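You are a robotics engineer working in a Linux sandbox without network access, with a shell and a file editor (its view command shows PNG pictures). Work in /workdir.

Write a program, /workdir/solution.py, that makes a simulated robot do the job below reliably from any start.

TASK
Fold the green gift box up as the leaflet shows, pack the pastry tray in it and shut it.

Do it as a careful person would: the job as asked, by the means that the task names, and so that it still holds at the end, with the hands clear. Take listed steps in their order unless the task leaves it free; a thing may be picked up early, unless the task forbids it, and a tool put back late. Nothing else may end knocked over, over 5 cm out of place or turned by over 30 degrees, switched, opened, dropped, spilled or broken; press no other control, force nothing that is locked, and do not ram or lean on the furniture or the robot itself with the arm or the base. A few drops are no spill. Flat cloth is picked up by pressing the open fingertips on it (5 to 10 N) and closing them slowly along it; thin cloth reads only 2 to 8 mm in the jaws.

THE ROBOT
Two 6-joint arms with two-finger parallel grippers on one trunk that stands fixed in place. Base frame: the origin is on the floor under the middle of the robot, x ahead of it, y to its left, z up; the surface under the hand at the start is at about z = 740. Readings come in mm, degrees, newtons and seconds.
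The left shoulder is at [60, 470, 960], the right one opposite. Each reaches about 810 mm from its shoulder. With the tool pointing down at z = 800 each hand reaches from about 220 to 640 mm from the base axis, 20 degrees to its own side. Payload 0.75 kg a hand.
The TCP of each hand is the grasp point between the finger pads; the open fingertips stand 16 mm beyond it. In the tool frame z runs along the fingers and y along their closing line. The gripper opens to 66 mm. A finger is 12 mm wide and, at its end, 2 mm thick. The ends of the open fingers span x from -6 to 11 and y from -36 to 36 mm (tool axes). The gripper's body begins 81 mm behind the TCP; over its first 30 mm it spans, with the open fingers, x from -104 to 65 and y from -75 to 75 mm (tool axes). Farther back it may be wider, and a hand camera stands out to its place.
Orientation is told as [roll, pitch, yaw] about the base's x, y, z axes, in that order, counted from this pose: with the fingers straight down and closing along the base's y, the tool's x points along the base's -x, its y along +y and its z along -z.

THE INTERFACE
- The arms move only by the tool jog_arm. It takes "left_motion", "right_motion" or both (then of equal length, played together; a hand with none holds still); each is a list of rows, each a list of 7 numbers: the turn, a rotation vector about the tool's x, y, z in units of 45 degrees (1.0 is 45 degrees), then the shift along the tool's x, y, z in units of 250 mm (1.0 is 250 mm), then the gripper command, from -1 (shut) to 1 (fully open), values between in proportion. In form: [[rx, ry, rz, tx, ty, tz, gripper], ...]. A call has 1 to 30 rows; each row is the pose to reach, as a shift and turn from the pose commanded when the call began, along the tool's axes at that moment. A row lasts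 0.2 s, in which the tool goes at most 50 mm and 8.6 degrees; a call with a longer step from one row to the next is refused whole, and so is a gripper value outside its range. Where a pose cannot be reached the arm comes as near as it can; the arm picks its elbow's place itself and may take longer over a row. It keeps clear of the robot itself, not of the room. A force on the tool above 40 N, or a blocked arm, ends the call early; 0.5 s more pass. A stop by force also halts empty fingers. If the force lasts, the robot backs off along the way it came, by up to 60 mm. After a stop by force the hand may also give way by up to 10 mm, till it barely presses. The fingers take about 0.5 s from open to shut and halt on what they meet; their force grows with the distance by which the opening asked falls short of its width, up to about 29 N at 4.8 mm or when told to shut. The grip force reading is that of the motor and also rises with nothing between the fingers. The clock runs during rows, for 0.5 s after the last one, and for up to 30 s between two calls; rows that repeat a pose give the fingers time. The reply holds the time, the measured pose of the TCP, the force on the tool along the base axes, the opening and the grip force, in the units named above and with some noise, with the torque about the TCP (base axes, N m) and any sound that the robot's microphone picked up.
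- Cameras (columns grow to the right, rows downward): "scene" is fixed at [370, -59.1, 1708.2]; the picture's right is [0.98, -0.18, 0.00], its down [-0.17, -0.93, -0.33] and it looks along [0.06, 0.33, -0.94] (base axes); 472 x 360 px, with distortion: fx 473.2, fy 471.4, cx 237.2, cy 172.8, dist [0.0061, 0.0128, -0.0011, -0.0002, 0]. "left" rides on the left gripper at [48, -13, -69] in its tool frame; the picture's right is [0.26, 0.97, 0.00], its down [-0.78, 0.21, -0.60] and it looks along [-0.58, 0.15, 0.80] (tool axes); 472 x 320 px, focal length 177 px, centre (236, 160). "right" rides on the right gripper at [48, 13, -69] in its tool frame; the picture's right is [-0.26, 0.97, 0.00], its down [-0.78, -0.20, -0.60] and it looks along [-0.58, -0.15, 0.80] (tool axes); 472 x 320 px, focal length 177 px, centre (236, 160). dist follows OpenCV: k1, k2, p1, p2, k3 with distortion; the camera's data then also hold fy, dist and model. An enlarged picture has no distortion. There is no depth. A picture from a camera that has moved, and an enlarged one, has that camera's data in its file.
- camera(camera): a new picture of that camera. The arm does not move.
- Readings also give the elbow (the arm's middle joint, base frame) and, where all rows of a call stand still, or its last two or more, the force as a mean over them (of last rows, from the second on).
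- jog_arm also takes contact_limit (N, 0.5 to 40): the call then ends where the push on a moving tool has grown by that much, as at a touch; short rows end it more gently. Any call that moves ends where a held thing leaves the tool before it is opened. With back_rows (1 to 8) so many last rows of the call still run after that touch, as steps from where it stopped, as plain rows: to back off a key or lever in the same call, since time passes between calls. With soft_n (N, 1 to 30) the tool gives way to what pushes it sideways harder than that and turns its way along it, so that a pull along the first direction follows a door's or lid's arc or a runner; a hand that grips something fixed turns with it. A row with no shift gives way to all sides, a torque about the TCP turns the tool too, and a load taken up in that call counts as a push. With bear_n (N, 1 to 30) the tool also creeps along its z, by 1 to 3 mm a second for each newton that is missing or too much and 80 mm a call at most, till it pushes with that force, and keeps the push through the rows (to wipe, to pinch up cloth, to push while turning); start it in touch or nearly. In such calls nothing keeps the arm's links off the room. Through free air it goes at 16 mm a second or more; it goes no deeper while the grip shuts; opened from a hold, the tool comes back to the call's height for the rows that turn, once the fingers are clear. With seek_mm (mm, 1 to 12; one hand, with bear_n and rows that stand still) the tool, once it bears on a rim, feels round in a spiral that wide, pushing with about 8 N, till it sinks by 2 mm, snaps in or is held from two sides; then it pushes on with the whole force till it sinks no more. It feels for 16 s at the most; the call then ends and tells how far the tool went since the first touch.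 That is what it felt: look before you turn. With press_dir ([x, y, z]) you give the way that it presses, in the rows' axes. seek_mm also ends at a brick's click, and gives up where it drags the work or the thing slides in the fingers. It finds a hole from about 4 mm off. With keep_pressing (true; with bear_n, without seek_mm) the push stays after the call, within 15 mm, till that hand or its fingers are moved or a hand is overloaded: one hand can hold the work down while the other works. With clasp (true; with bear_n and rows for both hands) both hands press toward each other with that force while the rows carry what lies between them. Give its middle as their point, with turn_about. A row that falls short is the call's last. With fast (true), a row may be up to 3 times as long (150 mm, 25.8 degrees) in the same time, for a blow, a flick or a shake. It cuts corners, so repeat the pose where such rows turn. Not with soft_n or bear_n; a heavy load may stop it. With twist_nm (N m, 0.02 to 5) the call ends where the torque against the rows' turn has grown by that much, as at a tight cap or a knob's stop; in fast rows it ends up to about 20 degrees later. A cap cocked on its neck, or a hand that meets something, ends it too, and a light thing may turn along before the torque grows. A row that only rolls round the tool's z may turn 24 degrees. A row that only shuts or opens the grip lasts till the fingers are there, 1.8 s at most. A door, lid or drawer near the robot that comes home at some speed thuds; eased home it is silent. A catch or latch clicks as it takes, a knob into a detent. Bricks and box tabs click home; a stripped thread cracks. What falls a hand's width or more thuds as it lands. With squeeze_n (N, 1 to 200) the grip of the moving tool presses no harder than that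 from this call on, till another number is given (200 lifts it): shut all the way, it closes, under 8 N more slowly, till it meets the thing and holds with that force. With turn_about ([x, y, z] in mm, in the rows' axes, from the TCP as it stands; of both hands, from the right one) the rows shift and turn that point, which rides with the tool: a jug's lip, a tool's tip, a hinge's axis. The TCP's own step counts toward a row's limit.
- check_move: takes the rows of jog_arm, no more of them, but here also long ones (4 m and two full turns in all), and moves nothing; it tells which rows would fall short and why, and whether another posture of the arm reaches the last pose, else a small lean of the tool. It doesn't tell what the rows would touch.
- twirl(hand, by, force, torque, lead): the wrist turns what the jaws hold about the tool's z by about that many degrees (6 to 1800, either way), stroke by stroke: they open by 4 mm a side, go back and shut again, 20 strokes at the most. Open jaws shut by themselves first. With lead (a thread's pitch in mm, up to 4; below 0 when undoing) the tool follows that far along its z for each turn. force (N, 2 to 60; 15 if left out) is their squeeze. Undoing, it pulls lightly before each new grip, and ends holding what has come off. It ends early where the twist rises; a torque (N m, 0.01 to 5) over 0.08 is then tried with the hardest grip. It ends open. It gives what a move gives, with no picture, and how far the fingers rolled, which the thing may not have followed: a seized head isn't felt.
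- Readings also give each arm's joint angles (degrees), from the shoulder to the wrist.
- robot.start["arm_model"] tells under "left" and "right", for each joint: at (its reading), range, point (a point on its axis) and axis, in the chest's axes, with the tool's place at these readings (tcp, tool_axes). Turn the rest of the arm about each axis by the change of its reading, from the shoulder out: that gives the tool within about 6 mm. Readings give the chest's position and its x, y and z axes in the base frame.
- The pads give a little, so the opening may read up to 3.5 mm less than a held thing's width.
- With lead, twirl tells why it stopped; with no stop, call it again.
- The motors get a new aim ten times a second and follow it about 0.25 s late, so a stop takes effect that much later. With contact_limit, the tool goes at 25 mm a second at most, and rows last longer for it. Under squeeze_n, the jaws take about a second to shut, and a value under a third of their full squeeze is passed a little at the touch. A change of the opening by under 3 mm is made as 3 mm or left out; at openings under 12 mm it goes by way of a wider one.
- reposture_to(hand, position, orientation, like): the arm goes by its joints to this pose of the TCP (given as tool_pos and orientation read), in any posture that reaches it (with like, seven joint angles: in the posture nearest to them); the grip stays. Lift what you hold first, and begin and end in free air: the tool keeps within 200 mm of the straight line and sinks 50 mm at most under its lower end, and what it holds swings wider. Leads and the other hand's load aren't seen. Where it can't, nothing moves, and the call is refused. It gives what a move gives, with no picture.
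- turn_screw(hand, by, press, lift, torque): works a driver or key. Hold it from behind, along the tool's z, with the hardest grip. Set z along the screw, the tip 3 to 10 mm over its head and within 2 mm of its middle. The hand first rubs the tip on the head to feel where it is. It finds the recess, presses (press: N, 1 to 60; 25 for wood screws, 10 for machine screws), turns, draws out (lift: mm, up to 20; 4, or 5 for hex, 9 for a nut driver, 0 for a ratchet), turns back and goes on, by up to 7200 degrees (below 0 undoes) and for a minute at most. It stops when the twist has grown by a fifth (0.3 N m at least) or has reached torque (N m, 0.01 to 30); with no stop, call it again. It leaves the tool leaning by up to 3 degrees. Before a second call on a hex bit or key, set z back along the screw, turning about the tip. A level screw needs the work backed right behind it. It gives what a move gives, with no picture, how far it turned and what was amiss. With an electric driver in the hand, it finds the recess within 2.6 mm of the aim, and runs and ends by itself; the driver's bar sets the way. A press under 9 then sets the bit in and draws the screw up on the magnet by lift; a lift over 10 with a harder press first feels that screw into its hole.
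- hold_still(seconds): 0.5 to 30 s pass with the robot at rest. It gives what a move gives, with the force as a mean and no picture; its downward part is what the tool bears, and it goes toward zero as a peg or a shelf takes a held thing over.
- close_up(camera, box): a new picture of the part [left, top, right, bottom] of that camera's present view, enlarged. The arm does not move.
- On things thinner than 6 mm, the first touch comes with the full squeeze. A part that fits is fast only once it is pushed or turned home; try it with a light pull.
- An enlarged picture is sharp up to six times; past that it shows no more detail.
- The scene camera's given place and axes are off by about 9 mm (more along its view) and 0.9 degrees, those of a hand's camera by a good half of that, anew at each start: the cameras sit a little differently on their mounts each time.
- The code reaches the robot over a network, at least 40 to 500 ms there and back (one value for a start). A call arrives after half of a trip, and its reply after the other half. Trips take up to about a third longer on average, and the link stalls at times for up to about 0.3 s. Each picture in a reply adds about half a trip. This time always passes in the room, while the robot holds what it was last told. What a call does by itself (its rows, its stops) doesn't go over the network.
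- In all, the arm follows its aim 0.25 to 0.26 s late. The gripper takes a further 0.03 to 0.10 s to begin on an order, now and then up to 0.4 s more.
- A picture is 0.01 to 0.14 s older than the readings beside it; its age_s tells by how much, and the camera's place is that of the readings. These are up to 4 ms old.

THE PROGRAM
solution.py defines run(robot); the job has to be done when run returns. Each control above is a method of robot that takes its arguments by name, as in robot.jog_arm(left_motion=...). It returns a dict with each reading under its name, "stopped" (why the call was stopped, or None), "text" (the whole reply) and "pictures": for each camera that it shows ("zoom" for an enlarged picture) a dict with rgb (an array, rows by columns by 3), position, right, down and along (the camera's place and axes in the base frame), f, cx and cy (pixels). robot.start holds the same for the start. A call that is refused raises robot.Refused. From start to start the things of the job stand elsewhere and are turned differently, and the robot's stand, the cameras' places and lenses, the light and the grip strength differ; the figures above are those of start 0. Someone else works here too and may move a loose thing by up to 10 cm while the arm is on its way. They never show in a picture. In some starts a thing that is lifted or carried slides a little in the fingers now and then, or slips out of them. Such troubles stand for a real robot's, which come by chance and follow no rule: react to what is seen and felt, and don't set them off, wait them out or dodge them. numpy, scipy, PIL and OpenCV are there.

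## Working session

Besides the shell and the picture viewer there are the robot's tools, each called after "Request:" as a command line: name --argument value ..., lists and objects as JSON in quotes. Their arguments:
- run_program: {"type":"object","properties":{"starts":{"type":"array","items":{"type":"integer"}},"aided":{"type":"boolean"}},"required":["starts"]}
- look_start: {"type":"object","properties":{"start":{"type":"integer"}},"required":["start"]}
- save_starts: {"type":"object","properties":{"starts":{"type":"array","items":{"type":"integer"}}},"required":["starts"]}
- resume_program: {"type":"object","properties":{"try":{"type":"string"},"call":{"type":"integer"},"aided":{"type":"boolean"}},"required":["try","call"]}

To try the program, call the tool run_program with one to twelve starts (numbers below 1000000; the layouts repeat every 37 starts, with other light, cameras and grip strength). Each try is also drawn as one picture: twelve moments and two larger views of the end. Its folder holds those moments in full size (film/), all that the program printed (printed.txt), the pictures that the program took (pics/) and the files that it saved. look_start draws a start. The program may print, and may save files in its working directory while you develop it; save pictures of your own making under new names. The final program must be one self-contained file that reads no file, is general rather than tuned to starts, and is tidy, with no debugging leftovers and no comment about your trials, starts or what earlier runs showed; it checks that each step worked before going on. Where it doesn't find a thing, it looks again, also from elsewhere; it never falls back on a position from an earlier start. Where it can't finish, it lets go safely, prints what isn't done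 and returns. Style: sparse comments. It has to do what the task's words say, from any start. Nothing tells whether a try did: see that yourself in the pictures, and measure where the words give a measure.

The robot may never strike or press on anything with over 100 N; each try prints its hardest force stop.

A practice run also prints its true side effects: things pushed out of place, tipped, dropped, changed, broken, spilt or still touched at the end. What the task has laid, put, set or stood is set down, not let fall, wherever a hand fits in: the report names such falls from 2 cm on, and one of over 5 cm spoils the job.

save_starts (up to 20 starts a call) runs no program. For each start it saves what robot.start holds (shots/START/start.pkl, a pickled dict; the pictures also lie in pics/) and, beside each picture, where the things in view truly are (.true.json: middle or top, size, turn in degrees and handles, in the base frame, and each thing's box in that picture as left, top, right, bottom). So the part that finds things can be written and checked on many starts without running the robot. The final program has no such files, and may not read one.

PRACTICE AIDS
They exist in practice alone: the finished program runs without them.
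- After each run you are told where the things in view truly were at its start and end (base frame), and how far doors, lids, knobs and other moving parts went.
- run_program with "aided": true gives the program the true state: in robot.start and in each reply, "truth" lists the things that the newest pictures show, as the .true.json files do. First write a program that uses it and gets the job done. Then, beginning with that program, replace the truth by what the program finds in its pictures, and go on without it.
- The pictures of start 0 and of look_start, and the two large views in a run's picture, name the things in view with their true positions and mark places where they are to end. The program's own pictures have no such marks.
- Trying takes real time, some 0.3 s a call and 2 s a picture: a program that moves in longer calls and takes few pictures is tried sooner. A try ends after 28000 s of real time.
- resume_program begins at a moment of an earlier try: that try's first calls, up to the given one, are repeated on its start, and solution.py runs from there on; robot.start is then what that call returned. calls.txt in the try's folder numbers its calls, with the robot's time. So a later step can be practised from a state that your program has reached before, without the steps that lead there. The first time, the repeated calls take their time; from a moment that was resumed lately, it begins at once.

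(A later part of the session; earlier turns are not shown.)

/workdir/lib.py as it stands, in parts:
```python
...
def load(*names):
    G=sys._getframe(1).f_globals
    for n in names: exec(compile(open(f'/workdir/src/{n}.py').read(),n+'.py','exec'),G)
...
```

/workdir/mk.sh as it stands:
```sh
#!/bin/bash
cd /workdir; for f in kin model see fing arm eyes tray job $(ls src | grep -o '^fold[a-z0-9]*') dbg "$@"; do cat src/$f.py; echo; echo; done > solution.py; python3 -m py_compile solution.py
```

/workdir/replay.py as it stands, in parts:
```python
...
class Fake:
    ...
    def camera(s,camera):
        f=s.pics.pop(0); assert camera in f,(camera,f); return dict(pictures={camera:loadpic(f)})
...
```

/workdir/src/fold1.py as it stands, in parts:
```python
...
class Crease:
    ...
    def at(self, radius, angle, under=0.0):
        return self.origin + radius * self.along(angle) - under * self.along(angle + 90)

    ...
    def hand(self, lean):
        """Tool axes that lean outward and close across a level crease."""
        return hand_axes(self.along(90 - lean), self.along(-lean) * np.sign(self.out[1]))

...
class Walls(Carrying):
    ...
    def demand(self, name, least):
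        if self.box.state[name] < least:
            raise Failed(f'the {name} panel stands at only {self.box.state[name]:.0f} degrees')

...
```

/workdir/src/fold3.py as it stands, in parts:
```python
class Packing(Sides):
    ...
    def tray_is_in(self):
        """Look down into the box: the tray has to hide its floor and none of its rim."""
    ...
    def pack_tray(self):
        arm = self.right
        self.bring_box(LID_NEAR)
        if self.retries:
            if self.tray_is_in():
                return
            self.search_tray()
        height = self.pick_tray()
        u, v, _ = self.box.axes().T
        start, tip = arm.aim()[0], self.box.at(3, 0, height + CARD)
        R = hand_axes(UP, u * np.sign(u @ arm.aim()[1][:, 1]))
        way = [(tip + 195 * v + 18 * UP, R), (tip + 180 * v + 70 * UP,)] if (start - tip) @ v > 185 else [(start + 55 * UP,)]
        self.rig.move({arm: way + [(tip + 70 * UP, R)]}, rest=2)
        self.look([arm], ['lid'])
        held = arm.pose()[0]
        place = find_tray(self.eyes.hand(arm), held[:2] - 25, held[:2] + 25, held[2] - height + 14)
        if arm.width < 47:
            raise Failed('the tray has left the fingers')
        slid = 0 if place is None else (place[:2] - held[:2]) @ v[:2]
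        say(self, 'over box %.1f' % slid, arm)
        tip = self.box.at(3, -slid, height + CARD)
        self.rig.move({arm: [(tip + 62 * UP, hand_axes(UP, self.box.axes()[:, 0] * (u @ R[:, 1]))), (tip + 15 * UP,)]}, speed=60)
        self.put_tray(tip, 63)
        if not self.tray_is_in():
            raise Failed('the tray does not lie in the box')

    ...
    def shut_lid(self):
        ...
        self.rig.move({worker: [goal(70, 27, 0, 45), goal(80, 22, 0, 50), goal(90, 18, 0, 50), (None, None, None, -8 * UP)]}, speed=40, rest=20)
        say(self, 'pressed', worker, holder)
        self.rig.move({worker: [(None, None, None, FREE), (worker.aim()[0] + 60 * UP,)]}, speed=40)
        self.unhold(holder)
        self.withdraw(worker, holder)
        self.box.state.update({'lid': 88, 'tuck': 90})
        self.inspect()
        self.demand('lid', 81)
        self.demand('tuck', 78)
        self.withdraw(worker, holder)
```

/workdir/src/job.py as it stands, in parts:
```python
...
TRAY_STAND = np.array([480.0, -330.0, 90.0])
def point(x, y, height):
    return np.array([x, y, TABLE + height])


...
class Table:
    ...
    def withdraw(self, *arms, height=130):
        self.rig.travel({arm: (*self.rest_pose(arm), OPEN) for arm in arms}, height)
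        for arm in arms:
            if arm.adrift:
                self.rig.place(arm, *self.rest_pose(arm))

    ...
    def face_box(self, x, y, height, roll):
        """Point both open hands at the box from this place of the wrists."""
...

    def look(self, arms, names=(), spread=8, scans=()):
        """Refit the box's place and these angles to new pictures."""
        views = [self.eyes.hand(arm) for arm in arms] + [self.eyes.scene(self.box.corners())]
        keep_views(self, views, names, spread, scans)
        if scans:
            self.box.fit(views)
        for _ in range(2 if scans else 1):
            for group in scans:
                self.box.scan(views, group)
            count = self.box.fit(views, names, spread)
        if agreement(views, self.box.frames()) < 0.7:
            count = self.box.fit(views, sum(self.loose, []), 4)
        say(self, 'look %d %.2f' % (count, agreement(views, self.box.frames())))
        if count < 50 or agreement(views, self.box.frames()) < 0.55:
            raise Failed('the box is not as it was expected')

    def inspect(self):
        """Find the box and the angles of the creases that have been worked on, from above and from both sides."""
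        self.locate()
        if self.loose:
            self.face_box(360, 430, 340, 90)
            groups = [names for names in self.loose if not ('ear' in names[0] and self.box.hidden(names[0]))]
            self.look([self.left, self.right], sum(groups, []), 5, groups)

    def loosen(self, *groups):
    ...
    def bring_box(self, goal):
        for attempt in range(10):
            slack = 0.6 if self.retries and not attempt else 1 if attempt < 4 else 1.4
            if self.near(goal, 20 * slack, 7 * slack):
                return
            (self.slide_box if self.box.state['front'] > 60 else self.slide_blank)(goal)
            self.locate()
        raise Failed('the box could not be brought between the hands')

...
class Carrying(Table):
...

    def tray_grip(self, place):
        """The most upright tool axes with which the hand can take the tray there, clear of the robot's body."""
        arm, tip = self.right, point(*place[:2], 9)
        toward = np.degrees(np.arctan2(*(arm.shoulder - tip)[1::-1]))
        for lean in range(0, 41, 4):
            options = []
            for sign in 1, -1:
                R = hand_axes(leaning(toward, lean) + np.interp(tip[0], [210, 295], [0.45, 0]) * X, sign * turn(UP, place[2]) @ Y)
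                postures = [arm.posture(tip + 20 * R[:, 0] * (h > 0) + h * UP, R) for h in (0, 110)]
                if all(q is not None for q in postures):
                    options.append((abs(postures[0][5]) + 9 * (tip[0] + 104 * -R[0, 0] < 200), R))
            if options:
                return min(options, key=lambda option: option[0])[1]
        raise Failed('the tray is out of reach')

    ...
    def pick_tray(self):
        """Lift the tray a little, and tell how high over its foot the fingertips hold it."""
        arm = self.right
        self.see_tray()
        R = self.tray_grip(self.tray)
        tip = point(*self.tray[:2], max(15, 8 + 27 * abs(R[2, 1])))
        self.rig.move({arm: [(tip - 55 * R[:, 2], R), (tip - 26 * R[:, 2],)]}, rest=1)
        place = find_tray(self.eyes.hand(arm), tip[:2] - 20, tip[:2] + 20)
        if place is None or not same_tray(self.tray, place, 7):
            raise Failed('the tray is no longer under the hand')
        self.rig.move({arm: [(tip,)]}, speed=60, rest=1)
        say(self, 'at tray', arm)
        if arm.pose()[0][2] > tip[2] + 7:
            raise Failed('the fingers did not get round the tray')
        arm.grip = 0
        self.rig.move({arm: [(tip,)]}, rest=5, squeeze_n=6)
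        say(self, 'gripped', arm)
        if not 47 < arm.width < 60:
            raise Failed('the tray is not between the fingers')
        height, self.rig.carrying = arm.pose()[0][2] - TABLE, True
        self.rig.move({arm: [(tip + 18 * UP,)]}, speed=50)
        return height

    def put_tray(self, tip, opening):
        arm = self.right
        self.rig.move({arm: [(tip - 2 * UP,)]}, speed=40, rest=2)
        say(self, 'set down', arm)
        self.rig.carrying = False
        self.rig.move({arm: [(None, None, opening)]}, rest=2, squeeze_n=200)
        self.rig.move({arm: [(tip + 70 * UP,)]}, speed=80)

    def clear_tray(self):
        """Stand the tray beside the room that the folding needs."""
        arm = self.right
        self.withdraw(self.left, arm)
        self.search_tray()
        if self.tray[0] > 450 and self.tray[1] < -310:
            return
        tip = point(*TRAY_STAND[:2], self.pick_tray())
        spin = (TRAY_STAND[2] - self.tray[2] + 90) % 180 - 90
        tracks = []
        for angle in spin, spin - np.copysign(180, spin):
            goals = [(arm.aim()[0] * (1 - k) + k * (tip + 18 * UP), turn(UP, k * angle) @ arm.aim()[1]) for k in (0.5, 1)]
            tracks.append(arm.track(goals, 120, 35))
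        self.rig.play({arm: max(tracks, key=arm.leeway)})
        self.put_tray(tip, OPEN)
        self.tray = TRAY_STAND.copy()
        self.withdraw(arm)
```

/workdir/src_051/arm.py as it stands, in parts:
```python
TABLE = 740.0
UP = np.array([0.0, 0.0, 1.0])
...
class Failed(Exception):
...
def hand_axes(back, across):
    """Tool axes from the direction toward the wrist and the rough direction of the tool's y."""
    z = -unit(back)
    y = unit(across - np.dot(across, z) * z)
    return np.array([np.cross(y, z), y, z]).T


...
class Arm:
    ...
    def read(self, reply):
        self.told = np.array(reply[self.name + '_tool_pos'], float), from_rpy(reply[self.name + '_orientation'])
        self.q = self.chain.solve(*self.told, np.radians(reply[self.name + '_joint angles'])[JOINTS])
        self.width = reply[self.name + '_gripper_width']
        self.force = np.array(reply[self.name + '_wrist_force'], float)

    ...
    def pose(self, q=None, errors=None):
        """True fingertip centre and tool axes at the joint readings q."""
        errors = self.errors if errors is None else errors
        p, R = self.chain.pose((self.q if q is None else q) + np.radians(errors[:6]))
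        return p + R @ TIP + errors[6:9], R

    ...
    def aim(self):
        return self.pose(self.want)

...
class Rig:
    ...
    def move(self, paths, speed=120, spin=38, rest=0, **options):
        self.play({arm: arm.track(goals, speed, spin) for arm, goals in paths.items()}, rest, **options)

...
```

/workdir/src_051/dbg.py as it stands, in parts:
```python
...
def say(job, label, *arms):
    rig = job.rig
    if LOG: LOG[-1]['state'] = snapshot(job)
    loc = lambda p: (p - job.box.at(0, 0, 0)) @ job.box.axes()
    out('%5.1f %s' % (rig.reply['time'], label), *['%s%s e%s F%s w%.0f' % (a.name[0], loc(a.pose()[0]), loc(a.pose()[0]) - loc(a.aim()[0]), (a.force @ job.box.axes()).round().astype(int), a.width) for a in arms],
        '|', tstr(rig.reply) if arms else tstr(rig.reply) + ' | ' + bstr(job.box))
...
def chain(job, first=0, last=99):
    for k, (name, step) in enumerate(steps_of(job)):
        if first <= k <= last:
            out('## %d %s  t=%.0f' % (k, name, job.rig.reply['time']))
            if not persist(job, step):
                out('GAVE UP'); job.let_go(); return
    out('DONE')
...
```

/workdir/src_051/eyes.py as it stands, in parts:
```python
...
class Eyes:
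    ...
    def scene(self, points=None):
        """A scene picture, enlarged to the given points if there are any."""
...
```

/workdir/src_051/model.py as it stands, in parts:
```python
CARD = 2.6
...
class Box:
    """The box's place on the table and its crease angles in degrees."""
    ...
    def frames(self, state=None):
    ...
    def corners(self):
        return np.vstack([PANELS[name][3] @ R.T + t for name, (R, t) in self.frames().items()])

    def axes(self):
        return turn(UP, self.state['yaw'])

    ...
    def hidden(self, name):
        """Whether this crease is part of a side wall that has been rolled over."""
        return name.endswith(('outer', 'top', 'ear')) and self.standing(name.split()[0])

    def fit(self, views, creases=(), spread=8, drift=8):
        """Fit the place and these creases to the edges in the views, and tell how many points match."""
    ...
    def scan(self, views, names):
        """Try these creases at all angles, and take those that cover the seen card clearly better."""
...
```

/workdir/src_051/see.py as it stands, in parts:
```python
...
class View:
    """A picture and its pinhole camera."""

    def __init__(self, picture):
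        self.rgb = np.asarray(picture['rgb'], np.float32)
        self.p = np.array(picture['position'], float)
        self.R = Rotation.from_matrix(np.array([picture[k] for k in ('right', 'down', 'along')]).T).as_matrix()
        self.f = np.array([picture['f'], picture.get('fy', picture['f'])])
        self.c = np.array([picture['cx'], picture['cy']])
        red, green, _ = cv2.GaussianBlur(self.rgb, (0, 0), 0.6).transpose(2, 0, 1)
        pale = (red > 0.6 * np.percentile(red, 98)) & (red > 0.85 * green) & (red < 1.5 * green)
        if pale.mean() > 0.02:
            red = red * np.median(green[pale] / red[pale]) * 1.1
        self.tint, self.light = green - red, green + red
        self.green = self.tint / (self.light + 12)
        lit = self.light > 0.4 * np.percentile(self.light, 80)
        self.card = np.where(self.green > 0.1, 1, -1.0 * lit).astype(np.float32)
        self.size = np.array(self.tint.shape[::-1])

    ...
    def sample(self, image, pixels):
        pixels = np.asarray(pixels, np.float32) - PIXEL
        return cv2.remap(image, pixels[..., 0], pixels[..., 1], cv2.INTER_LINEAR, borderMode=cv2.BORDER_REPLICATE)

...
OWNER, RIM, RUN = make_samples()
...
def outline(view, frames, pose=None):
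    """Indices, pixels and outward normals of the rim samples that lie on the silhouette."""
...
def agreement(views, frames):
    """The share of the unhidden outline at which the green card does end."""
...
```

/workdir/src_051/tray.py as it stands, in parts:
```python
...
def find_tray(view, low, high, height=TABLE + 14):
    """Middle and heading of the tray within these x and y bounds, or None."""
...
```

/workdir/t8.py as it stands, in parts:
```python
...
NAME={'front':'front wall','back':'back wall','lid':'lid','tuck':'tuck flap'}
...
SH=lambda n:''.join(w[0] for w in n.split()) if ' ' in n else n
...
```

```bash
cd /workdir && grep -n "" runs/053_start19/calls.txt | sed -n 256,264p; ls runs/053_start19/pics | tail -95 | head -40 | tr '\n' ' '; cat mont.py; cat t13.py
```

```text
256:256 426.8 s jog_arm
257:257 429.4 s jog_arm
258:258 430.3 s jog_arm
259:259 434.9 s jog_arm
260:260 435.0 s camera
261:261 435.1 s close_up
262:262 437.0 s jog_arm
263:263 438.8 s jog_arm
264:264 439.9 s jog_arm
254_zoom.png 263_left.json 263_left.png 264_zoom.json 264_zoom.png 275_left.json 275_left.png 276_right.json 276_right.png 277_zoom.json 277_zoom.png 282_zoom.json 282_zoom.png 283_scene.json 283_scene.png 284_zoom.json 284_zoom.png 286_left.json 286_left.png 287_right.json 287_right.png 288_zoom.json 288_zoom.png 290_right.json 290_right.png 292_right.json 292_right.png 298_right.json 298_right.png 299_zoom.json 299_zoom.png 306_scene.json 306_scene.png 307_zoom.json 307_zoom.png 309_left.json 309_left.png 310_right.json 310_right.png 311_zoom.json import sys,glob,cv2,numpy as np,os
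# usage: mont.py run cols scale [file prefixes...]
run=sorted(glob.glob(f'runs/{sys.argv[1]}*'))[-1] if sys.argv[1]!='last' else sorted(glob.glob('runs/*'))[-1]
cols=int(sys.argv[2]);sc=float(sys.argv[3])
fs=[]
for p in sys.argv[4:] or ['pics/*']:
    fs+=[f for f in sorted(glob.glob(run+'/'+(p if '/' in p else 'pics/'+p)+'*')) if f.endswith('png') and (not os.path.basename(f).startswith('000_') or '000' in p)]
ims=[]
for f in fs:
    im=cv2.imread(f); im=(255*(im/255.)**0.7).astype(np.uint8)
    k=min(472/im.shape[1],360/im.shape[0])*sc
    im=cv2.resize(im,None,fx=k,fy=k,interpolation=cv2.INTER_CUBIC if k>1 else cv2.INTER_AREA)
    t=np.zeros((int(360*sc)+2,int(472*sc)+2,3),np.uint8);t[:im.shape[0],:im.shape[1]]=im
    cv2.putText(t,os.path.basename(f)[:-4],(3,14),0,0.5,(0,255,255),1);ims.append(t)
while len(ims)%cols: ims.append(ims[0]*0)
cv2.imwrite('v/a.png',np.vstack([np.hstack(ims[i:i+cols]) for i in range(0,len(ims),cols)]))
from t8 import *
from PIL import Image
r,t,name=sys.argv[1],float(sys.argv[2]),sys.argv[3]
V=pickle.load(open(glob.glob(f'runs/{r}*/views.pkl')[0],'rb')); d=min(V,key=lambda d:abs(d['t']-t))
views=[View(v) for v in d['views']]; box=Box(0,0,0); box.state.update(d['state']); box.fit(views)
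for a in range(-40,111,10):
    f=box.frames({**box.state,name:a}); print(a,[int(v.card[silhouette(v,f)>0].sum()-v.card[silhouette(v,box.frames())>0].sum()) for v in views])
tiles=[]
for v in views:
    im=cv2.resize(v.rgb.astype(np.uint8),None,fx=2,fy=2,interpolation=cv2.INTER_CUBIC)
    m=silhouette(v,box.frames()); cs,_=cv2.findContours(cv2.resize(m,None,fx=2,fy=2,interpolation=0),cv2.RETR_LIST,cv2.CHAIN_APPROX_NONE); cv2.drawContours(im,cs,-1,(255,0,0),1)
    ys,xs=np.nonzero(m); c=np.clip([2*xs.mean(),2*ys.mean()],[280,280],np.array(im.shape[1::-1])-280).astype(int)
    tiles.append(im[c[1]-280:c[1]+280,c[0]-280:c[0]+280])
Image.fromarray(np.hstack(tiles)).save('v/a.png')
```

```bash
cd /workdir && cat t8.py | head -20; cat > sv.py <<'EOF'
"""sv.py RUN:t ... -> overlays of the kept views"""
from t8 import *
from PIL import Image
rows=[]
for a in sys.argv[1:]:
    r,t=a.split(':'); V=pickle.load(open(glob.glob(f'runs/{r}*/views.pkl')[0],'rb')); d=min(V,key=lambda d:abs(d['t']-float(t)))
    views=[View(v) for v in d['views']]; box=Box(0,0,0); box.state.update(d['state']); box.fit(views)
    tiles=[]
    for v in views:
        im=(255*(v.rgb/255)**0.75).astype(np.uint8).copy()
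        _,px,n=outline(v,box.frames())
        if len(px):
            i,o=v.sample(v.card,px[:,None]+np.array([[-4],[4]])*n[:,None]).T
            for p,a_,b in zip(px,i,o): cv2.circle(im,(int(p[0]),int(p[1])),1,(0,255,255) if a_>0 and b<0 else (255,0,0) if a_<0 or b>0 else (255,255,0),-1)
        k=min(472/im.shape[1],360/im.shape[0]); im=cv2.resize(im,None,fx=k,fy=k,interpolation=cv2.INTER_AREA)
        T=np.zeros((362,474,3),np.uint8); T[:im.shape[0],:im.shape[1]]=im; tiles.append(T)
        print(a,v.size,'%.2f'%agreement([v],box.frames()))
    while len(tiles)<3: tiles.append(tiles[0]*0)
    rows.append(np.hstack(tiles))
im=np.vstack(rows); Image.fromarray(im[:,:np.flatnonzero(im.any((0,2))).max()+1]).save('v/a.png')
EOF
python3 sv.py 053_start19:434.9 053_start30:472.5 053_start35:506.3
```

```text
from dry import *
import time
NAME={'front':'front wall','back':'back wall','lid':'lid','tuck':'tuck flap'}
for s in SIDES:
    NAME.update({f'{s} front ear':f'{s} front ear',f'{s} back ear':f'{s} back ear',f'{s} wing':f'{s} lid wing',f'{s} outer':f'{s} outer wall'})
SH=lambda n:''.join(w[0] for w in n.split()) if ' ' in n else n
def err(box,T,names):
    return ' '.join('%s%+.0f'%(SH(n),box.state[n]-T[NAME[n]]['now']) for n in names if n in NAME and NAME[n] in T and abs(box.state[n]-T[NAME[n]]['now'])>4)
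def groups(names):
    g=[x for x in (['front'],['back','lid'],['lid','tuck']) if all(n in names for n in x)]
    return g+[[n] for n in names if 'ear' in n or 'wing' in n]+[[s+' outer',s+' top'] for s in SIDES if s+' outer' in names]
if __name__=='__main__':
  for r in sys.argv[1:]:
    V=pickle.load(open(glob.glob(f'runs/{r}*/views.pkl')[0],'rb'))
    for d in V:
        if len(d['views'])<3 or len(d['names'])<7 : continue
        views=[View(v) for v in d['views']]; s='%s %3.0f'%(r,d['t']); g=groups(d['names']); N=d['names']
        for plan in ('p s s f5','s f8 s f5','s s f10 f6','p s f10 s f10 f5'):
            box=Box(0,0,0); box.state.update(d['state']); t0=time.time()
            for op in plan.split():
053_start19:434.9 [472 320] 0.29
053_start19:434.9 [472 357] 0.30
053_start30:472.5 [472 320] 0.08
053_start30:472.5 [472 357] 0.42
053_start35:506.3 [472 320] 0.11
053_start35:506.3 [472 357] 0.82
```

View /workdir/v/a.png

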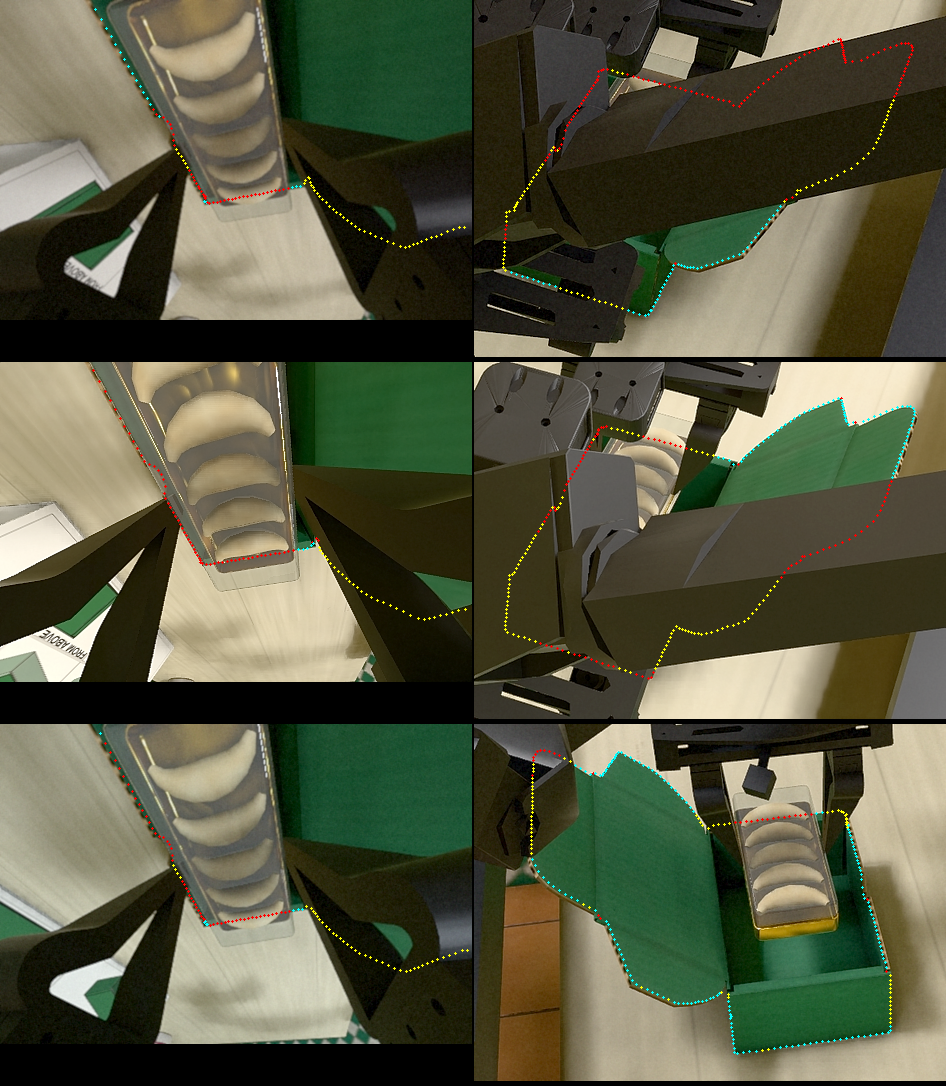

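```bash
cd /workdir && grep -H -A1 "over box" runs/04[6-9]*/log.txt runs/05*/log.txt | grep -v "^--" | sed -E 's/runs\///; s/\/log.txt//; s/ (Lo|Ro|RFe|RBe|LFe|LBe|F|B|Lt|Rt|Li|Ri|lid|tuck)=-?[0-9]+//g' | cut -c1-170 | grep "over box"; grep -H "held thing\|left the fingers" runs/04[6-9]*/log.txt runs/05*/log.txt | grep FAILED | cut -c1-150
cat > t17.py <<'EOF'
from t8 import *
import itertools
rows=[]
for f in sorted(glob.glob('runs/05[123]*/views.pkl')):
    for d in pickle.load(open(f,'rb')):
        views=[View(v) for v in d['views']]; box=Box(0,0,0); box.state.update(d['state']); 
        T=d['truth']
        c=box.fit(views,d['names'],d['spread'])
        a=[]
        for p,k in (80,.4),(95,.4),(97,.35):
            for v in views: v.card=np.where(v.green>0.1,1,-1.0*(v.light>k*np.percentile(v.light,p))).astype(np.float32)
            a.append(agreement(views,box.frames()))
        rows.append(a)
        if min(a)<0.7 or c<120: print(f.split('/')[1],'%.0f'%d['t'],len(views),c,np.round(a,2).tolist(),bool(d['scans']),flush=True)
print(np.percentile(rows,[1,5,25,50],axis=0)*100)
EOF
time python3 t17.py
```

```text
046_start10:572.9 over box -0.0 r[ 2.3  0.7 89.9] e[-0.1 -2.2  2.5] F[ 9 13  0] w55 | box 382,-10,741 y180 t0 tray 381,-12,830 y-91 t1
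047_start10:460.1 over box 1.0 r[ 2.7 -1.4 89.5] e[ 0.  -2.5  2.2] F[ 9 14 -1] w55 | box 377,4,741 y179 t0 tray 375,6,829 y-91 t1
048_start0:572.4 over box 1.0 r[ 3.5 -3.  92.7] e[ 0.1 -2.9  2.9] F[10 17  1] w55 | box 384,10,742 y181 t0 tray 379,10,828 y-90 t0
050_start14:502.9 over box -1.0 r[ 0.9 -1.7 89.6] e[-2.1 -1.8  1.7] F[10 14  0] w55 | box 381,0,742 y180 t0 tray 382,3,828 y-90 t1
050_start23:481.4 over box 1.0 r[ 2.7 -1.4 92.2] e[-0.3 -1.6  3.7] F[11 17 -2] w55 | box 377,3,742 y179 t0 tray 373,3,828 y-91 t0
050_start9:645.4 over box -2.0 r[-0.2  0.4 88.2] e[-3.1  0.4  1.7] F[11 14 -1] w55 | box 380,-8,741 y181 t0 tray 381,-6,828 y-90 t0
051_start16:427.3 over box 0.0 r[ 4.3 -0.6 91.1] e[ 0.5 -0.2  2.6] F[ 9 12  0] w55 | box 381,-3,742 y181 t0 tray 378,-2,830 y-89 t0
051_start20:488.8 over box -1.0 r[ 4.  -1.4 90.1] e[ 0.9 -1.   2.7] F[ 9 14 -1] w55 | box 383,-4,742 y181 t0 tray 380,-3,829 y91 t0
051_start22:495.9 over box -3.0 r[ 2.4  0.1 91.8] e[-1.2 -0.3  2.5] F[ 9 14 -1] w55 | box 381,-1,741 y180 t0 tray 380,2,829 y90 t0
051_start24:548.0 over box -3.0 r[ 2.7  2.5 88.1] e[-0.3  1.   0.4] F[11 16 -1] w55 | box 381,2,742 y180 t0 tray 379,3,827 y90 t0
052_start42:588.8 over box 2.0 r[ 2.8 -3.6 90.7] e[ 0.7 -3.7  2.6] F[ 1  3 -1] w55 | box 396,6,741 y181 t0 tray 396,4,831 y91 t1
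052_start46:454.6 over box 1.0 r[ 0.2 -2.3 90.6] e[-2.6 -2.5  2.5] F[11 16 -1] w55 | box 377,-3,742 y179 t0 tray 377,0,829 y-90 t0
052_start65:462.2 over box -2.0 r[ 1.3 -0.1 89.7] e[-2.  -0.3  1.3] F[11 16 -2] w55 | box 382,5,742 y180 t0 tray 379,7,827 y-91 t0
052_start69:457.8 over box -1.0 r[ 3.9 -0.5 87.3] e[ 0.8 -0.5  0.3] F[11 15 -1] w55 | box 378,1,741 y180 t0 tray 374,3,825 y-91 t0
052_start71:960.2 over box -0.0 r[ 3.7 -1.9 94.4] e[1.1 1.9 5.5] F[ 9 14 -1] w55 | box 383,-14,742 y181 t0 tray 382,-13,835 y-88 t1
052_start73:510.1 over box -1.0 r[ 0.4  0.2 91.4] e[-3.2 -0.4  3.9] F[10 16  0] w55 | box 374,3,742 y181 t0 tray 375,5,831 y-89 t0
053_start35:506.5 over box -1.0 r[ 3.3 -0.8 92.1] e[-0.4 -1.6  3.7] F[11 16  0] w55 | box 379,10,741 y180 t0 tray 375,12,829 y90 t0
053_start71:474.9 over box 2.0 r[ 1.4 -0.  91.8] e[-1.9  0.4  1.5] F[ 9 13  0] w55 | box 380,-9,742 y181 t0 tray 381,-11,831 y-89 t1
runs/050_start14/log.txt:  ** FAILED stopped in row 9 (right hand): the held thing left the tool; the commanded pose is now the measured one
runs/051_start20/log.txt:  ** FAILED stopped in row 5 (right hand): the held thing left the tool; the commanded pose is now the measured one
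051_start16 185 3 369 [0.69, 0.69, 0.74] False
051_start16 235 3 248 [0.58, 0.57, 0.58] False
051_start16 427 2 138 [0.67, 0.77, 0.7] False
051_start20 236 3 163 [0.52, 0.52, 0.52] False
051_start20 630 3 777 [0.59, 0.59, 0.6] True
051_start22 208 3 298 [0.67, 0.66, 0.75] False
051_start22 269 3 144 [0.51, 0.51, 0.51] False
051_start22 496 2 139 [0.65, 0.77, 0.7] False
051_start22 653 3 828 [0.66, 0.66, 0.67] True
051_start24 341 3 239 [0.6, 0.59, 0.58] False
051_start24 548 2 141 [0.67, 0.77, 0.73] False
052_start42 364 3 145 [0.51, 0.51, 0.51] False
052_start42 589 2 125 [0.66, 0.69, 0.67] False
052_start42 618 2 202 [0.7, 0.69, 0.71] False
052_start42 644 2 166 [0.69, 0.7, 0.7] False
052_start42 759 3 1010 [0.67, 0.67, 0.67] True
052_start46 203 3 287 [0.67, 0.69, 0.71] False
052_start46 257 3 258 [0.62, 0.63, 0.62] False
052_start46 609 3 843 [0.67, 0.67, 0.67] True
052_start65 241 3 222 [0.61, 0.6, 0.61] False
052_start65 612 3 919 [0.67, 0.67, 0.67] True
052_start69 251 3 175 [0.4, 0.4, 0.41] False
052_start69 538 1 115 [0.81, 0.81, 0.81] True
052_start71 201 3 281 [0.64, 0.69, 0.69] False
052_start71 257 2 114 [0.51, 0.5, 0.51] False
052_start71 281 2 138 [0.55, 0.53, 0.54] False
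052_start71 299 2 198 [0.69, 0.69, 0.69] False
052_start71 335 2 272 [0.69, 0.7, 0.69] False
052_start71 403 2 220 [0.7, 0.69, 0.7] False
052_start71 735 2 189 [0.6, 0.6, 0.6] False
052_start71 960 2 158 [0.67, 0.74, 0.69] False
052_start71 1015 2 18 [0.02, 0.01, 0.02] False
052_start73 176 3 387 [0.69, 0.75, 0.75] True
052_start73 282 3 162 [0.6, 0.57, 0.59] False
052_start73 510 2 152 [0.7, 0.71, 0.7] False
053_start19 375 2 113 [0.91, 0.91, 0.91] False
053_start19 435 2 66 [0.35, 0.64, 0.65] False
053_start19 591 3 758 [0.7, 0.7, 0.7] True
053_start30 202 3 242 [0.72, 0.7, 0.7] False
053_start30 472 2 67 [0.32, 0.59, 0.56] False
053_start30 659 3 835 [0.69, 0.69, 0.69] True
053_start35 281 3 326 [0.71, 0.7, 0.71] False
053_start35 462 3 221 [0.65, 0.61, 0.64] True
053_start35 506 2 183 [0.65, 0.65, 0.64] False
053_start35 673 3 860 [0.64, 0.64, 0.64] True
053_start71 475 2 170 [0.67, 0.74, 0.7] False
[[51.1 52.6 53.8]
 [67.2 69.2 69.5]
 [82.2 82.7 82.9]
 [88.1 88.6 88.6]]
real	0m57.701s
user	0m57.320s
sys	0m0.470s
```

```bash
cd /workdir && grep -H " look " runs/05[123]*/log.txt | awk '{split($0,a," look "); split(a[2],b," "); if (b[2]<0.72) print}' | sed -E 's/runs\///; s/\/log.txt//; s/ tray [-0-9]+,[-0-9]+,[0-9]+ y[-0-9]+ t[0-9]+//; s/ (Lo|Ro|RFe|RBe|LFe|LBe|Lt|Rt|Li|Ri)=-?[0-9]+//g' | cut -c1-190; python3 sv.py 051_start20:630 052_start69:251 053_start35:673
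```

```text
051_start16:427.3 look 135 0.66 | box 381,-3,742 y181 t0 F=89 B=89 lid=-47 tuck=4 | est 382.0,0.7 y180.8 F=89 B=89 lid=-47 tuck=4
051_start20:548.1 look 140 0.71 | box 390,-6,742 y181 t0 F=89 B=90 lid=-16 tuck=3 Lw=91 | est 386.1,-2.7 y181.7 F=89 B=90 lid=-14 tuck=4 Lw=92
051_start20:629.6 look 812 0.60 | box 395,-8,741 y180 t0 F=89 B=91 lid=91 tuck=88 Lw=91 Rw=92 | est 391.3,-5.0 y180.4 F=90 B=89 lid=87 tuck=90 Lw=92 Rw=92
051_start22:162.9 look 332 0.71 | box 369,2,741 y91 t0 F=91 | est 370.3,1.7 y90.7 F=92
051_start22:208.3 look 303 0.66 | box 368,0,741 y91 t0 F=80 B=33 lid=1 tuck=7 | est 368.7,-0.8 y90.7 F=91 B=35 lid=-1 tuck=7
051_start22:495.9 look 141 0.59 | box 381,-1,741 y180 t0 F=89 B=89 lid=-48 tuck=4 | est 381.9,-1.6 y180.2 F=90 B=89 lid=-47 tuck=4
051_start22:515.0 look 300 0.71 | box 380,-1,741 y180 t0 F=89 B=89 lid=-48 tuck=4 | est 380.5,-2.0 y180.2 F=90 B=89 lid=-48 tuck=4
051_start22:652.6 look 854 0.66 | box 393,0,741 y180 t0 F=89 B=91 lid=91 tuck=88 Lw=94 Rw=92 | est 394.3,-2.0 y180.1 F=90 B=89 lid=89 tuck=90 Lw=92 Rw=92
051_start24:548.0 look 139 0.67 | box 381,2,742 y180 t0 F=89 B=89 lid=-47 tuck=3 | est 379.0,2.6 y180.3 F=90 B=89 lid=-47 tuck=4
052_start42:588.8 look 135 0.67 | box 396,6,741 y181 t0 F=89 B=89 lid=-48 | est 389.9,4.2 y180.7 F=92 B=90 lid=-49 tuck=4
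052_start42:617.5 look 202 0.70 | box 397,9,743 y181 t1 F=89 B=90 lid=-17 tuck=3 | est 396.1,6.8 y180.4 F=92 B=90 lid=-17 tuck=8
052_start42:691.5 look 137 0.71 | box 402,4,741 y181 t0 tuck=3 Lw=90 Rw=90 | est 395.1,2.1 y180.5 F=89 B=93 lid=-32 tuck=5 Lw=91 Rw=92
052_start42:758.7 look 1007 0.67 | box 404,7,741 y181 t0 F=89 B=91 lid=91 tuck=88 Lw=90 Rw=90 | est 399.1,7.8 y179.9 F=90 B=90 lid=86 tuck=90 Lw=91 Rw=92
052_start46:203.3 look 281 0.68 | box 336,-9,741 y90 t0 F=79 B=33 lid=1 tuck=6 | est 338.8,-5.2 y90.3 F=87 B=33 lid=1 tuck=7
052_start46:454.6 look 162 0.71 | box 377,-3,742 y179 t0 F=89 B=89 lid=-47 tuck=3 | est 379.7,3.2 y180.4 F=90 B=89 lid=-45 tuck=2
052_start46:608.8 look 853 0.67 | box 386,-5,741 y178 t0 B=91 lid=90 tuck=89 Lw=94 Rw=92 | est 389.9,0.7 y178.4 F=90 B=90 lid=87 tuck=90 Lw=92 Rw=92
052_start65:611.5 look 919 0.67 | box 391,2,741 y180 t0 F=89 B=91 lid=91 tuck=88 Lw=90 Rw=91 | est 391.0,1.9 y180.5 F=88 B=89 lid=88 tuck=90 Lw=92 Rw=92
052_start71:201.2 look 307 0.70 | box 367,5,741 y88 t0 F=77 B=33 lid=1 tuck=5 | est 366.5,7.9 y87.8 F=85 B=30 lid=6 tuck=1
052_start71:257.2 look 130 0.54 | box 428,29,744 y100 t3 F=72 B=86 lid=-47 | est 429.8,28.7 y100.9 F=79 B=90 lid=-45 tuck=4
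052_start71:281.0 look 169 0.58 | box 428,29,744 y100 t3 F=72 B=86 lid=-47 tuck=2 | est 429.5,32.1 y100.1 F=65 B=74 lid=-33 tuck=-1
052_start71:960.2 look 170 0.67 | box 383,-14,742 y181 t0 F=89 B=89 lid=-51 | est 382.4,-11.0 y181.1 F=92 B=90 lid=-52 tuck=2
052_start71:1014.6 look 19 0.01 | box 389,-190,742 y181 t0 F=89 B=89 lid=-52 tuck=2 | est 384.5,-10.4 y180.9 F=93 B=90 lid=-55 tuck=2
052_start73:176.0 look 387 0.69 | box 330,-2,741 y87 t0 F=90 | est 335.0,-1.6 y87.0 F=94
052_start73:510.1 look 151 0.69 | box 374,3,742 y181 t0 F=89 B=89 lid=-47 tuck=4 | est 380.3,4.0 y180.6 F=89 B=89 lid=-47 tuck=5
053_start19:434.9 look 83 0.33 | box 377,7,742 y179 t0 F=89 B=89 lid=-47 tuck=2 | est 379.4,4.5 y178.9 F=89 B=89 lid=-47 tuck=2
053_start19:591.4 look 768 0.70 | box 391,6,741 y180 t0 B=91 lid=91 tuck=88 Lw=90 Rw=90 | est 392.2,3.0 y179.0 F=87 B=89 lid=86 tuck=90 Lw=92 Rw=92
053_start30:472.4 look 72 0.31 | box 378,-2,742 y180 t0 F=89 B=89 lid=-48 | est 382.0,-1.4 y179.8 F=89 B=88 lid=-47 tuck=3
053_start30:658.7 look 845 0.68 | box 388,0,741 y179 t0 F=89 B=91 lid=91 tuck=89 Lw=93 Rw=96 | est 390.0,5.7 y179.0 F=87 B=90 lid=87 tuck=90 Lw=92 Rw=92
053_start35:280.6 look 326 0.71 | box 380,11,741 y180 t0 F=89 B=88 lid=-45 tuck=3 | est 382.8,6.1 y179.7 F=88 B=91 lid=-45 tuck=4
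053_start35:461.6 look 220 0.65 | box 380,10,741 y179 t0 F=89 | est 381.5,4.9 y178.9 F=88 B=89 lid=-48 tuck=5
053_start35:506.5 look 185 0.64 | box 379,10,741 y180 t0 F=89 B=89 lid=-48 tuck=3 | est 381.2,6.1 y179.3 F=90 B=89 lid=-48 tuck=4
053_start35:673.3 look 866 0.64 | box 390,10,741 y179 t0 B=91 lid=91 tuck=88 Lw=92 Rw=94 | est 390.8,4.5 y178.2 F=88 B=90 lid=87 tuck=90 Lw=92 Rw=92
053_start71:474.9 look 172 0.67 | box 380,-9,742 y181 t0 F=89 B=89 lid=-48 | est 379.4,-5.9 y180.4 F=93 B=89 lid=-49 tuck=5
051_start20:630 [472 320] 0.47
051_start20:630 [472 320] 0.63
051_start20:630 [472 357] 0.93
052_start69:251 [472 320] 0.29
052_start69:251 [472 320] 0.05
052_start69:251 [472 357] 0.52
053_start35:673 [472 320] 0.60
053_start35:673 [472 320] 0.63
053_start35:673 [472 357] 0.82
```

View /workdir/v/a.png

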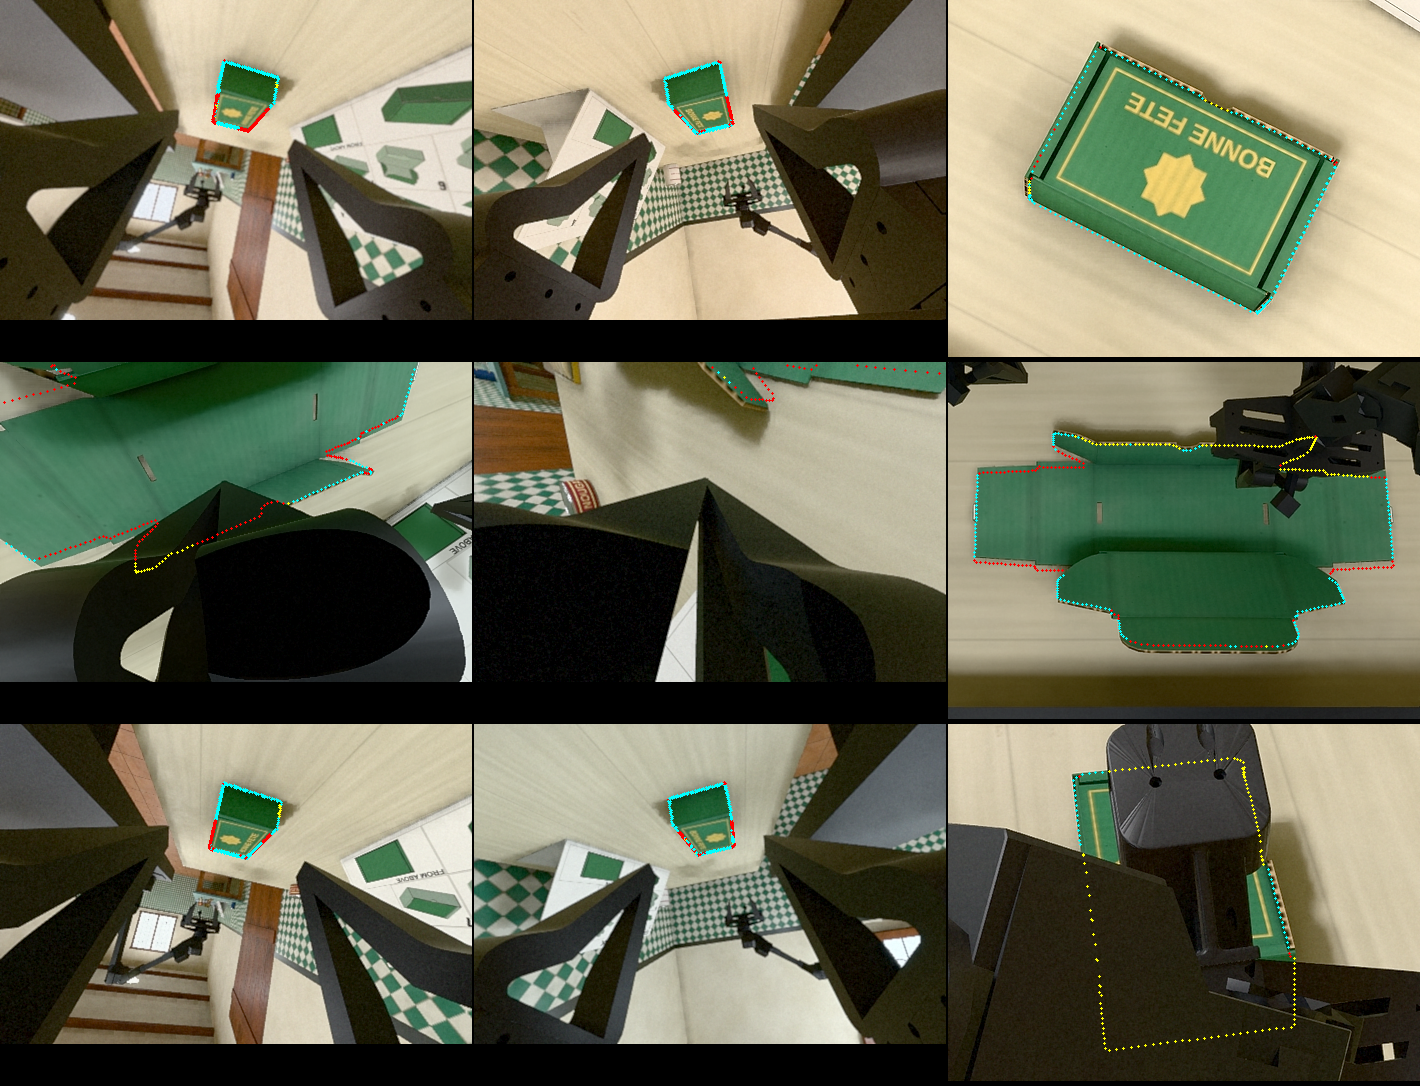

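```bash
cd /workdir && cat > t18.py <<'EOF'
from t8 import *
mode=sys.argv[1]
def prep(v):
    g=(v.green>0.1).astype(np.uint8)
    if 'c' in mode: g=cv2.morphologyEx(g,cv2.MORPH_CLOSE,np.ones((4,4) if '4' in mode else (5,5),np.uint8))
    v.card=np.where(g>0,1,-1.0*(v.light>0.4*np.percentile(v.light,95 if 'p' in mode else 80))).astype(np.float32)
A=[];E=[];out=[]
for f in sorted(glob.glob('runs/05[0123]*/views.pkl')):
    if '052_start71' in f: continue
    for d in pickle.load(open(f,'rb')):
        views=[View(v) for v in d['views']]; box=Box(0,0,0); box.state.update(d['state']); T=d['truth']
        for v in views: prep(v)
        names,spread,scans=d['names'],d['spread'],d['scans']
        if scans: box.fit(views)
        for _ in range(2 if scans else 1):
            for g in scans: box.scan(views,g)
            c=box.fit(views,names,spread)
        if agreement(views,box.frames())<0.7: c=box.fit(views,sum(d['loose'],[]),4)
        a=agreement(views,box.frames()); A.append(a)
        e={n:box.state[n]-T[NAME[n]]['now'] for n in names if n in NAME and NAME[n] in T and not box.hidden(n)}
        E+=[abs(x) for x in e.values()]
        bad={SH(n):round(x) for n,x in e.items() if abs(x)>9}
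        if a<0.68 or c<100 or bad: print(f.split('/')[1],'%.0f'%d['t'],len(views),c,'%.2f'%a,bad,flush=True)
print(mode,np.percentile(A,[1,5,25,50])*100,np.percentile(E,[50,90,99]),len(A))
EOF
(python3 t18.py x > /tmp/a1.txt 2>&1 & python3 t18.py pc > /tmp/a2.txt 2>&1; wait); cat /tmp/a1.txt; echo; cat /tmp/a2.txt
```

```text
050_start14 503 2 140 0.67 {}
050_start14 666 3 748 0.65 {}
050_start23 276 3 825 0.97 {'lbe': -67}
050_start23 298 3 321 0.79 {'lfe': 13}
050_start23 316 3 820 0.97 {'lfe': 13, 'lbe': -61}
050_start23 338 3 360 0.87 {'lfe': 15, 'lbe': -10}
050_start23 481 2 150 0.63 {}
050_start23 617 3 931 0.64 {}
051_start16 427 2 135 0.66 {}
051_start16 524 3 244 0.85 {'tuck': 9}
051_start20 630 3 812 0.60 {}
051_start22 208 3 303 0.66 {}
051_start22 496 2 141 0.59 {}
051_start22 653 3 854 0.66 {}
051_start24 548 2 139 0.67 {}
052_start42 392 3 353 0.81 {'rfe': 9}
052_start42 589 2 135 0.67 {}
052_start42 759 3 1007 0.67 {}
052_start46 533 1 195 0.85 {'tuck': -10}
052_start46 609 3 853 0.67 {}
052_start65 612 3 919 0.67 {}
053_start19 435 2 83 0.33 {}
053_start30 472 2 72 0.31 {}
053_start30 659 3 845 0.68 {}
053_start35 308 3 306 0.80 {'rfe': 11}
053_start35 462 3 220 0.65 {}
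053_start35 506 2 185 0.64 {}
053_start35 673 3 866 0.64 {}
053_start71 475 2 172 0.67 {}
x [64.2 71.3 83.6 89.1] [0.8 3.5 9.5] 632

050_start23 276 3 825 0.97 {'lbe': -67}
050_start23 298 3 321 0.81 {'lfe': 13}
050_start23 316 3 820 0.98 {'lfe': 13, 'lbe': -61}
050_start23 338 3 360 0.89 {'lfe': 15, 'lbe': -10}
050_start23 481 2 150 0.65 {}
051_start16 524 3 244 0.85 {'tuck': 9}
051_start22 208 3 303 0.64 {}
052_start42 392 3 353 0.86 {'rfe': 9}
052_start46 533 1 195 0.85 {'tuck': -10}
053_start19 435 2 83 0.65 {}
053_start30 472 2 72 0.61 {}
053_start35 308 3 306 0.79 {'rfe': 11}
053_start35 462 3 220 0.61 {}
053_start35 506 2 185 0.68 {}
pc [69.1 74.9 84.6 89.7] [0.8 3.5 9.5] 632
```

```bash
cd /workdir && python3 - <<'EOF'
def sub(f,*pairs):
    s=open(f).read()
    for a,b in pairs:
        assert s.count(a)==1,(f,a,s.count(a))
        s=s.replace(a,b)
    open(f,'w').write(s)
sub('src/see.py',('''        lit = self.light > 0.4 * np.percentile(self.light, 80)
        self.card = np.where(self.green > 0.1, 1, -1.0 * lit).astype(np.float32)
''','''        lit = self.light > 0.4 * np.percentile(self.light, 95)
        card = cv2.morphologyEx(np.uint8(self.green > 0.1), cv2.MORPH_CLOSE, np.ones((5, 5)))
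        self.card = np.where(card, 1, -1.0 * lit).astype(np.float32)
'''),('''"""A picture and its pinhole camera."""''','''"""A picture and its pinhole camera. card is 1 on green card, 0 on the dark robot and -1 elsewhere."""'''))
sub('src/job.py',('''    def look(self, arms, names=(), spread=8, scans=()):''','''    def look(self, arms, names=(), spread=8, scans=(), views=()):'''),
('''        views = [self.eyes.hand(arm) for arm in arms] + [self.eyes.scene(self.box.corners())]
''','''        views = [*views, *map(self.eyes.hand, arms), self.eyes.scene(self.box.corners())]
'''),
('''            self.face_box(360, 430, 340, 90)
''','''            self.face_box(360, 430, 340, 90)
            views = [self.eyes.hand(self.left), self.eyes.hand(self.right)]
            self.withdraw(self.left, self.right)
'''),
('''self.look([self.left, self.right], sum(groups, []), 5, groups)''','''self.look([], sum(groups, []), 5, groups, views)'''),
('''            (self.slide_box if''','''            self.withdraw(self.left, self.right, height=200)
            (self.slide_box if'''),
('''    def tray_grip(self, place):''','''    grip_height = 15

    def let_go(self):
        """Set a held tray down first: where it is if that is low, else on its stand."""
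        arm = self.right
        if self.rig.carrying and arm.width > 45:
            with suppress(Failed, self.robot.Refused):
                here = tip = point(*arm.pose()[0][:2], self.grip_height)
                if arm.pose()[0][2] > here[2] + 30:
                    tip = point(*TRAY_STAND[:2], self.grip_height)
                    self.rig.move({arm: [(here + 70 * UP,), (tip + 70 * UP,), (tip + 18 * UP,)]})
                self.put_tray(tip, 63)
        super().let_go()

    def tray_grip(self, place):'''),
('''        """Lift the tray a little, and tell how high over its foot the fingertips hold it."""
''','''        """Take the tray lightly by its long sides and lift it a little."""
'''),
('''        height, self.rig.carrying = arm.pose()[0][2] - TABLE, True
        self.rig.move({arm: [(tip + 18 * UP,)]}, speed=50)
        return height
''','''        self.grip_height, self.rig.carrying = arm.pose()[0][2] - TABLE, True
        self.rig.move({arm: [(tip + 18 * UP,)]}, speed=50)
'''),
('''        tip = point(*TRAY_STAND[:2], self.pick_tray())
''','''        self.pick_tray()
        tip = point(*TRAY_STAND[:2], self.grip_height)
'''))
s=open('src/fold3.py').read()
a=s.index('        height = self.pick_tray()')
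b=s.index('        if not self.tray_is_in():')
s=s[:a]+'''        self.pick_tray()
        start, (u, v, _) = arm.aim()[0], self.box.axes().T
        over = lambda aside, lift: (self.box.at(3, aside, self.grip_height + CARD + lift),
                                    hand_axes(UP, self.box.axes()[:, 0] * np.sign(u @ arm.aim()[1][:, 1])))
        way = [] if (start - over(0, 0)[0]) @ v > 185 else [(start + 55 * UP,), over(195, 70)]
        self.rig.move({arm: way + [over(195, 18)]}, rest=2)
        self.look([], ['lid'])
        held = arm.pose()[0]
        place = find_tray(self.eyes.hand(arm), held[:2] - 25, held[:2] + 25, held[2] - self.grip_height + 14)
        if arm.width < 47:
            raise Failed('the tray has left the fingers')
        slid = 0 if place is None else (place[:2] - held[:2]) @ v[:2]
        say(self, 'over box %.1f' % slid, arm)
        self.rig.move({arm: [over(180, 70), over(-slid, 70), (*over(-slid, 62), None, None, 0.4), (*over(-slid, 15), None, None, 0.8)]})
        self.put_tray(over(-slid, 0)[0], 63)
'''+s[b:]
s=s.replace('''        self.demand('tuck', 78)
        self.withdraw(worker, holder)
''','''        self.demand('tuck', 78)
''')
open('src/fold3.py','w').write(s)
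EOF
./mk.sh e; cat res.py; python3 res.py 053_start19 415.5; ./mk.sh state e; cat > src/e2.py <<'EOF'
def script(job):
    job.withdraw(job.left, job.right)
    chain(job, 10, 10)
EOF
./mk.sh state e2
```

```text
import sys,pickle,glob,base64,zlib
run=glob.glob(f'runs/{sys.argv[1]}*')[0]; D=pickle.load(open(run+'/log.pkl','rb'))
t=float(sys.argv[2]) if len(sys.argv)>2 else 1e9
l=[x for x in D['log'] if x['r']['time']<=t+0.05][-1]
l=dict(l,start=D['start'],scene=D['scene'])
open('src/state.py','w').write('STATE = %r\n'%base64.b64encode(zlib.compress(pickle.dumps(l))))
print(run,l['r']['time'],[x[:60] for x in open(run+'/calls.txt') if abs(float(x.split()[1])-l['r']['time'])<0.3])
runs/053_start19 415.1 ['248 415.1 s jog_arm\n', '249 415.2 s camera\n', '250 415.3 s camera\n', '251 415.4 s close_up\n']
```

```bash
cd /workdir && cat > src/e2.py <<'EOF'
def script(job):
    job.withdraw(job.left, job.right)
    real, calls = job.put_tray, []
    def put(tip, opening):
        calls.append(1)
        if len(calls) == 1:
            job.rig.move({job.right: [(tip + 60 * UP,)]})
            raise Failed('test')
        real(tip, opening)
    job.put_tray = put
    chain(job, 10, 10)
EOF
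./mk.sh state e2
```

```text
(no output)
```

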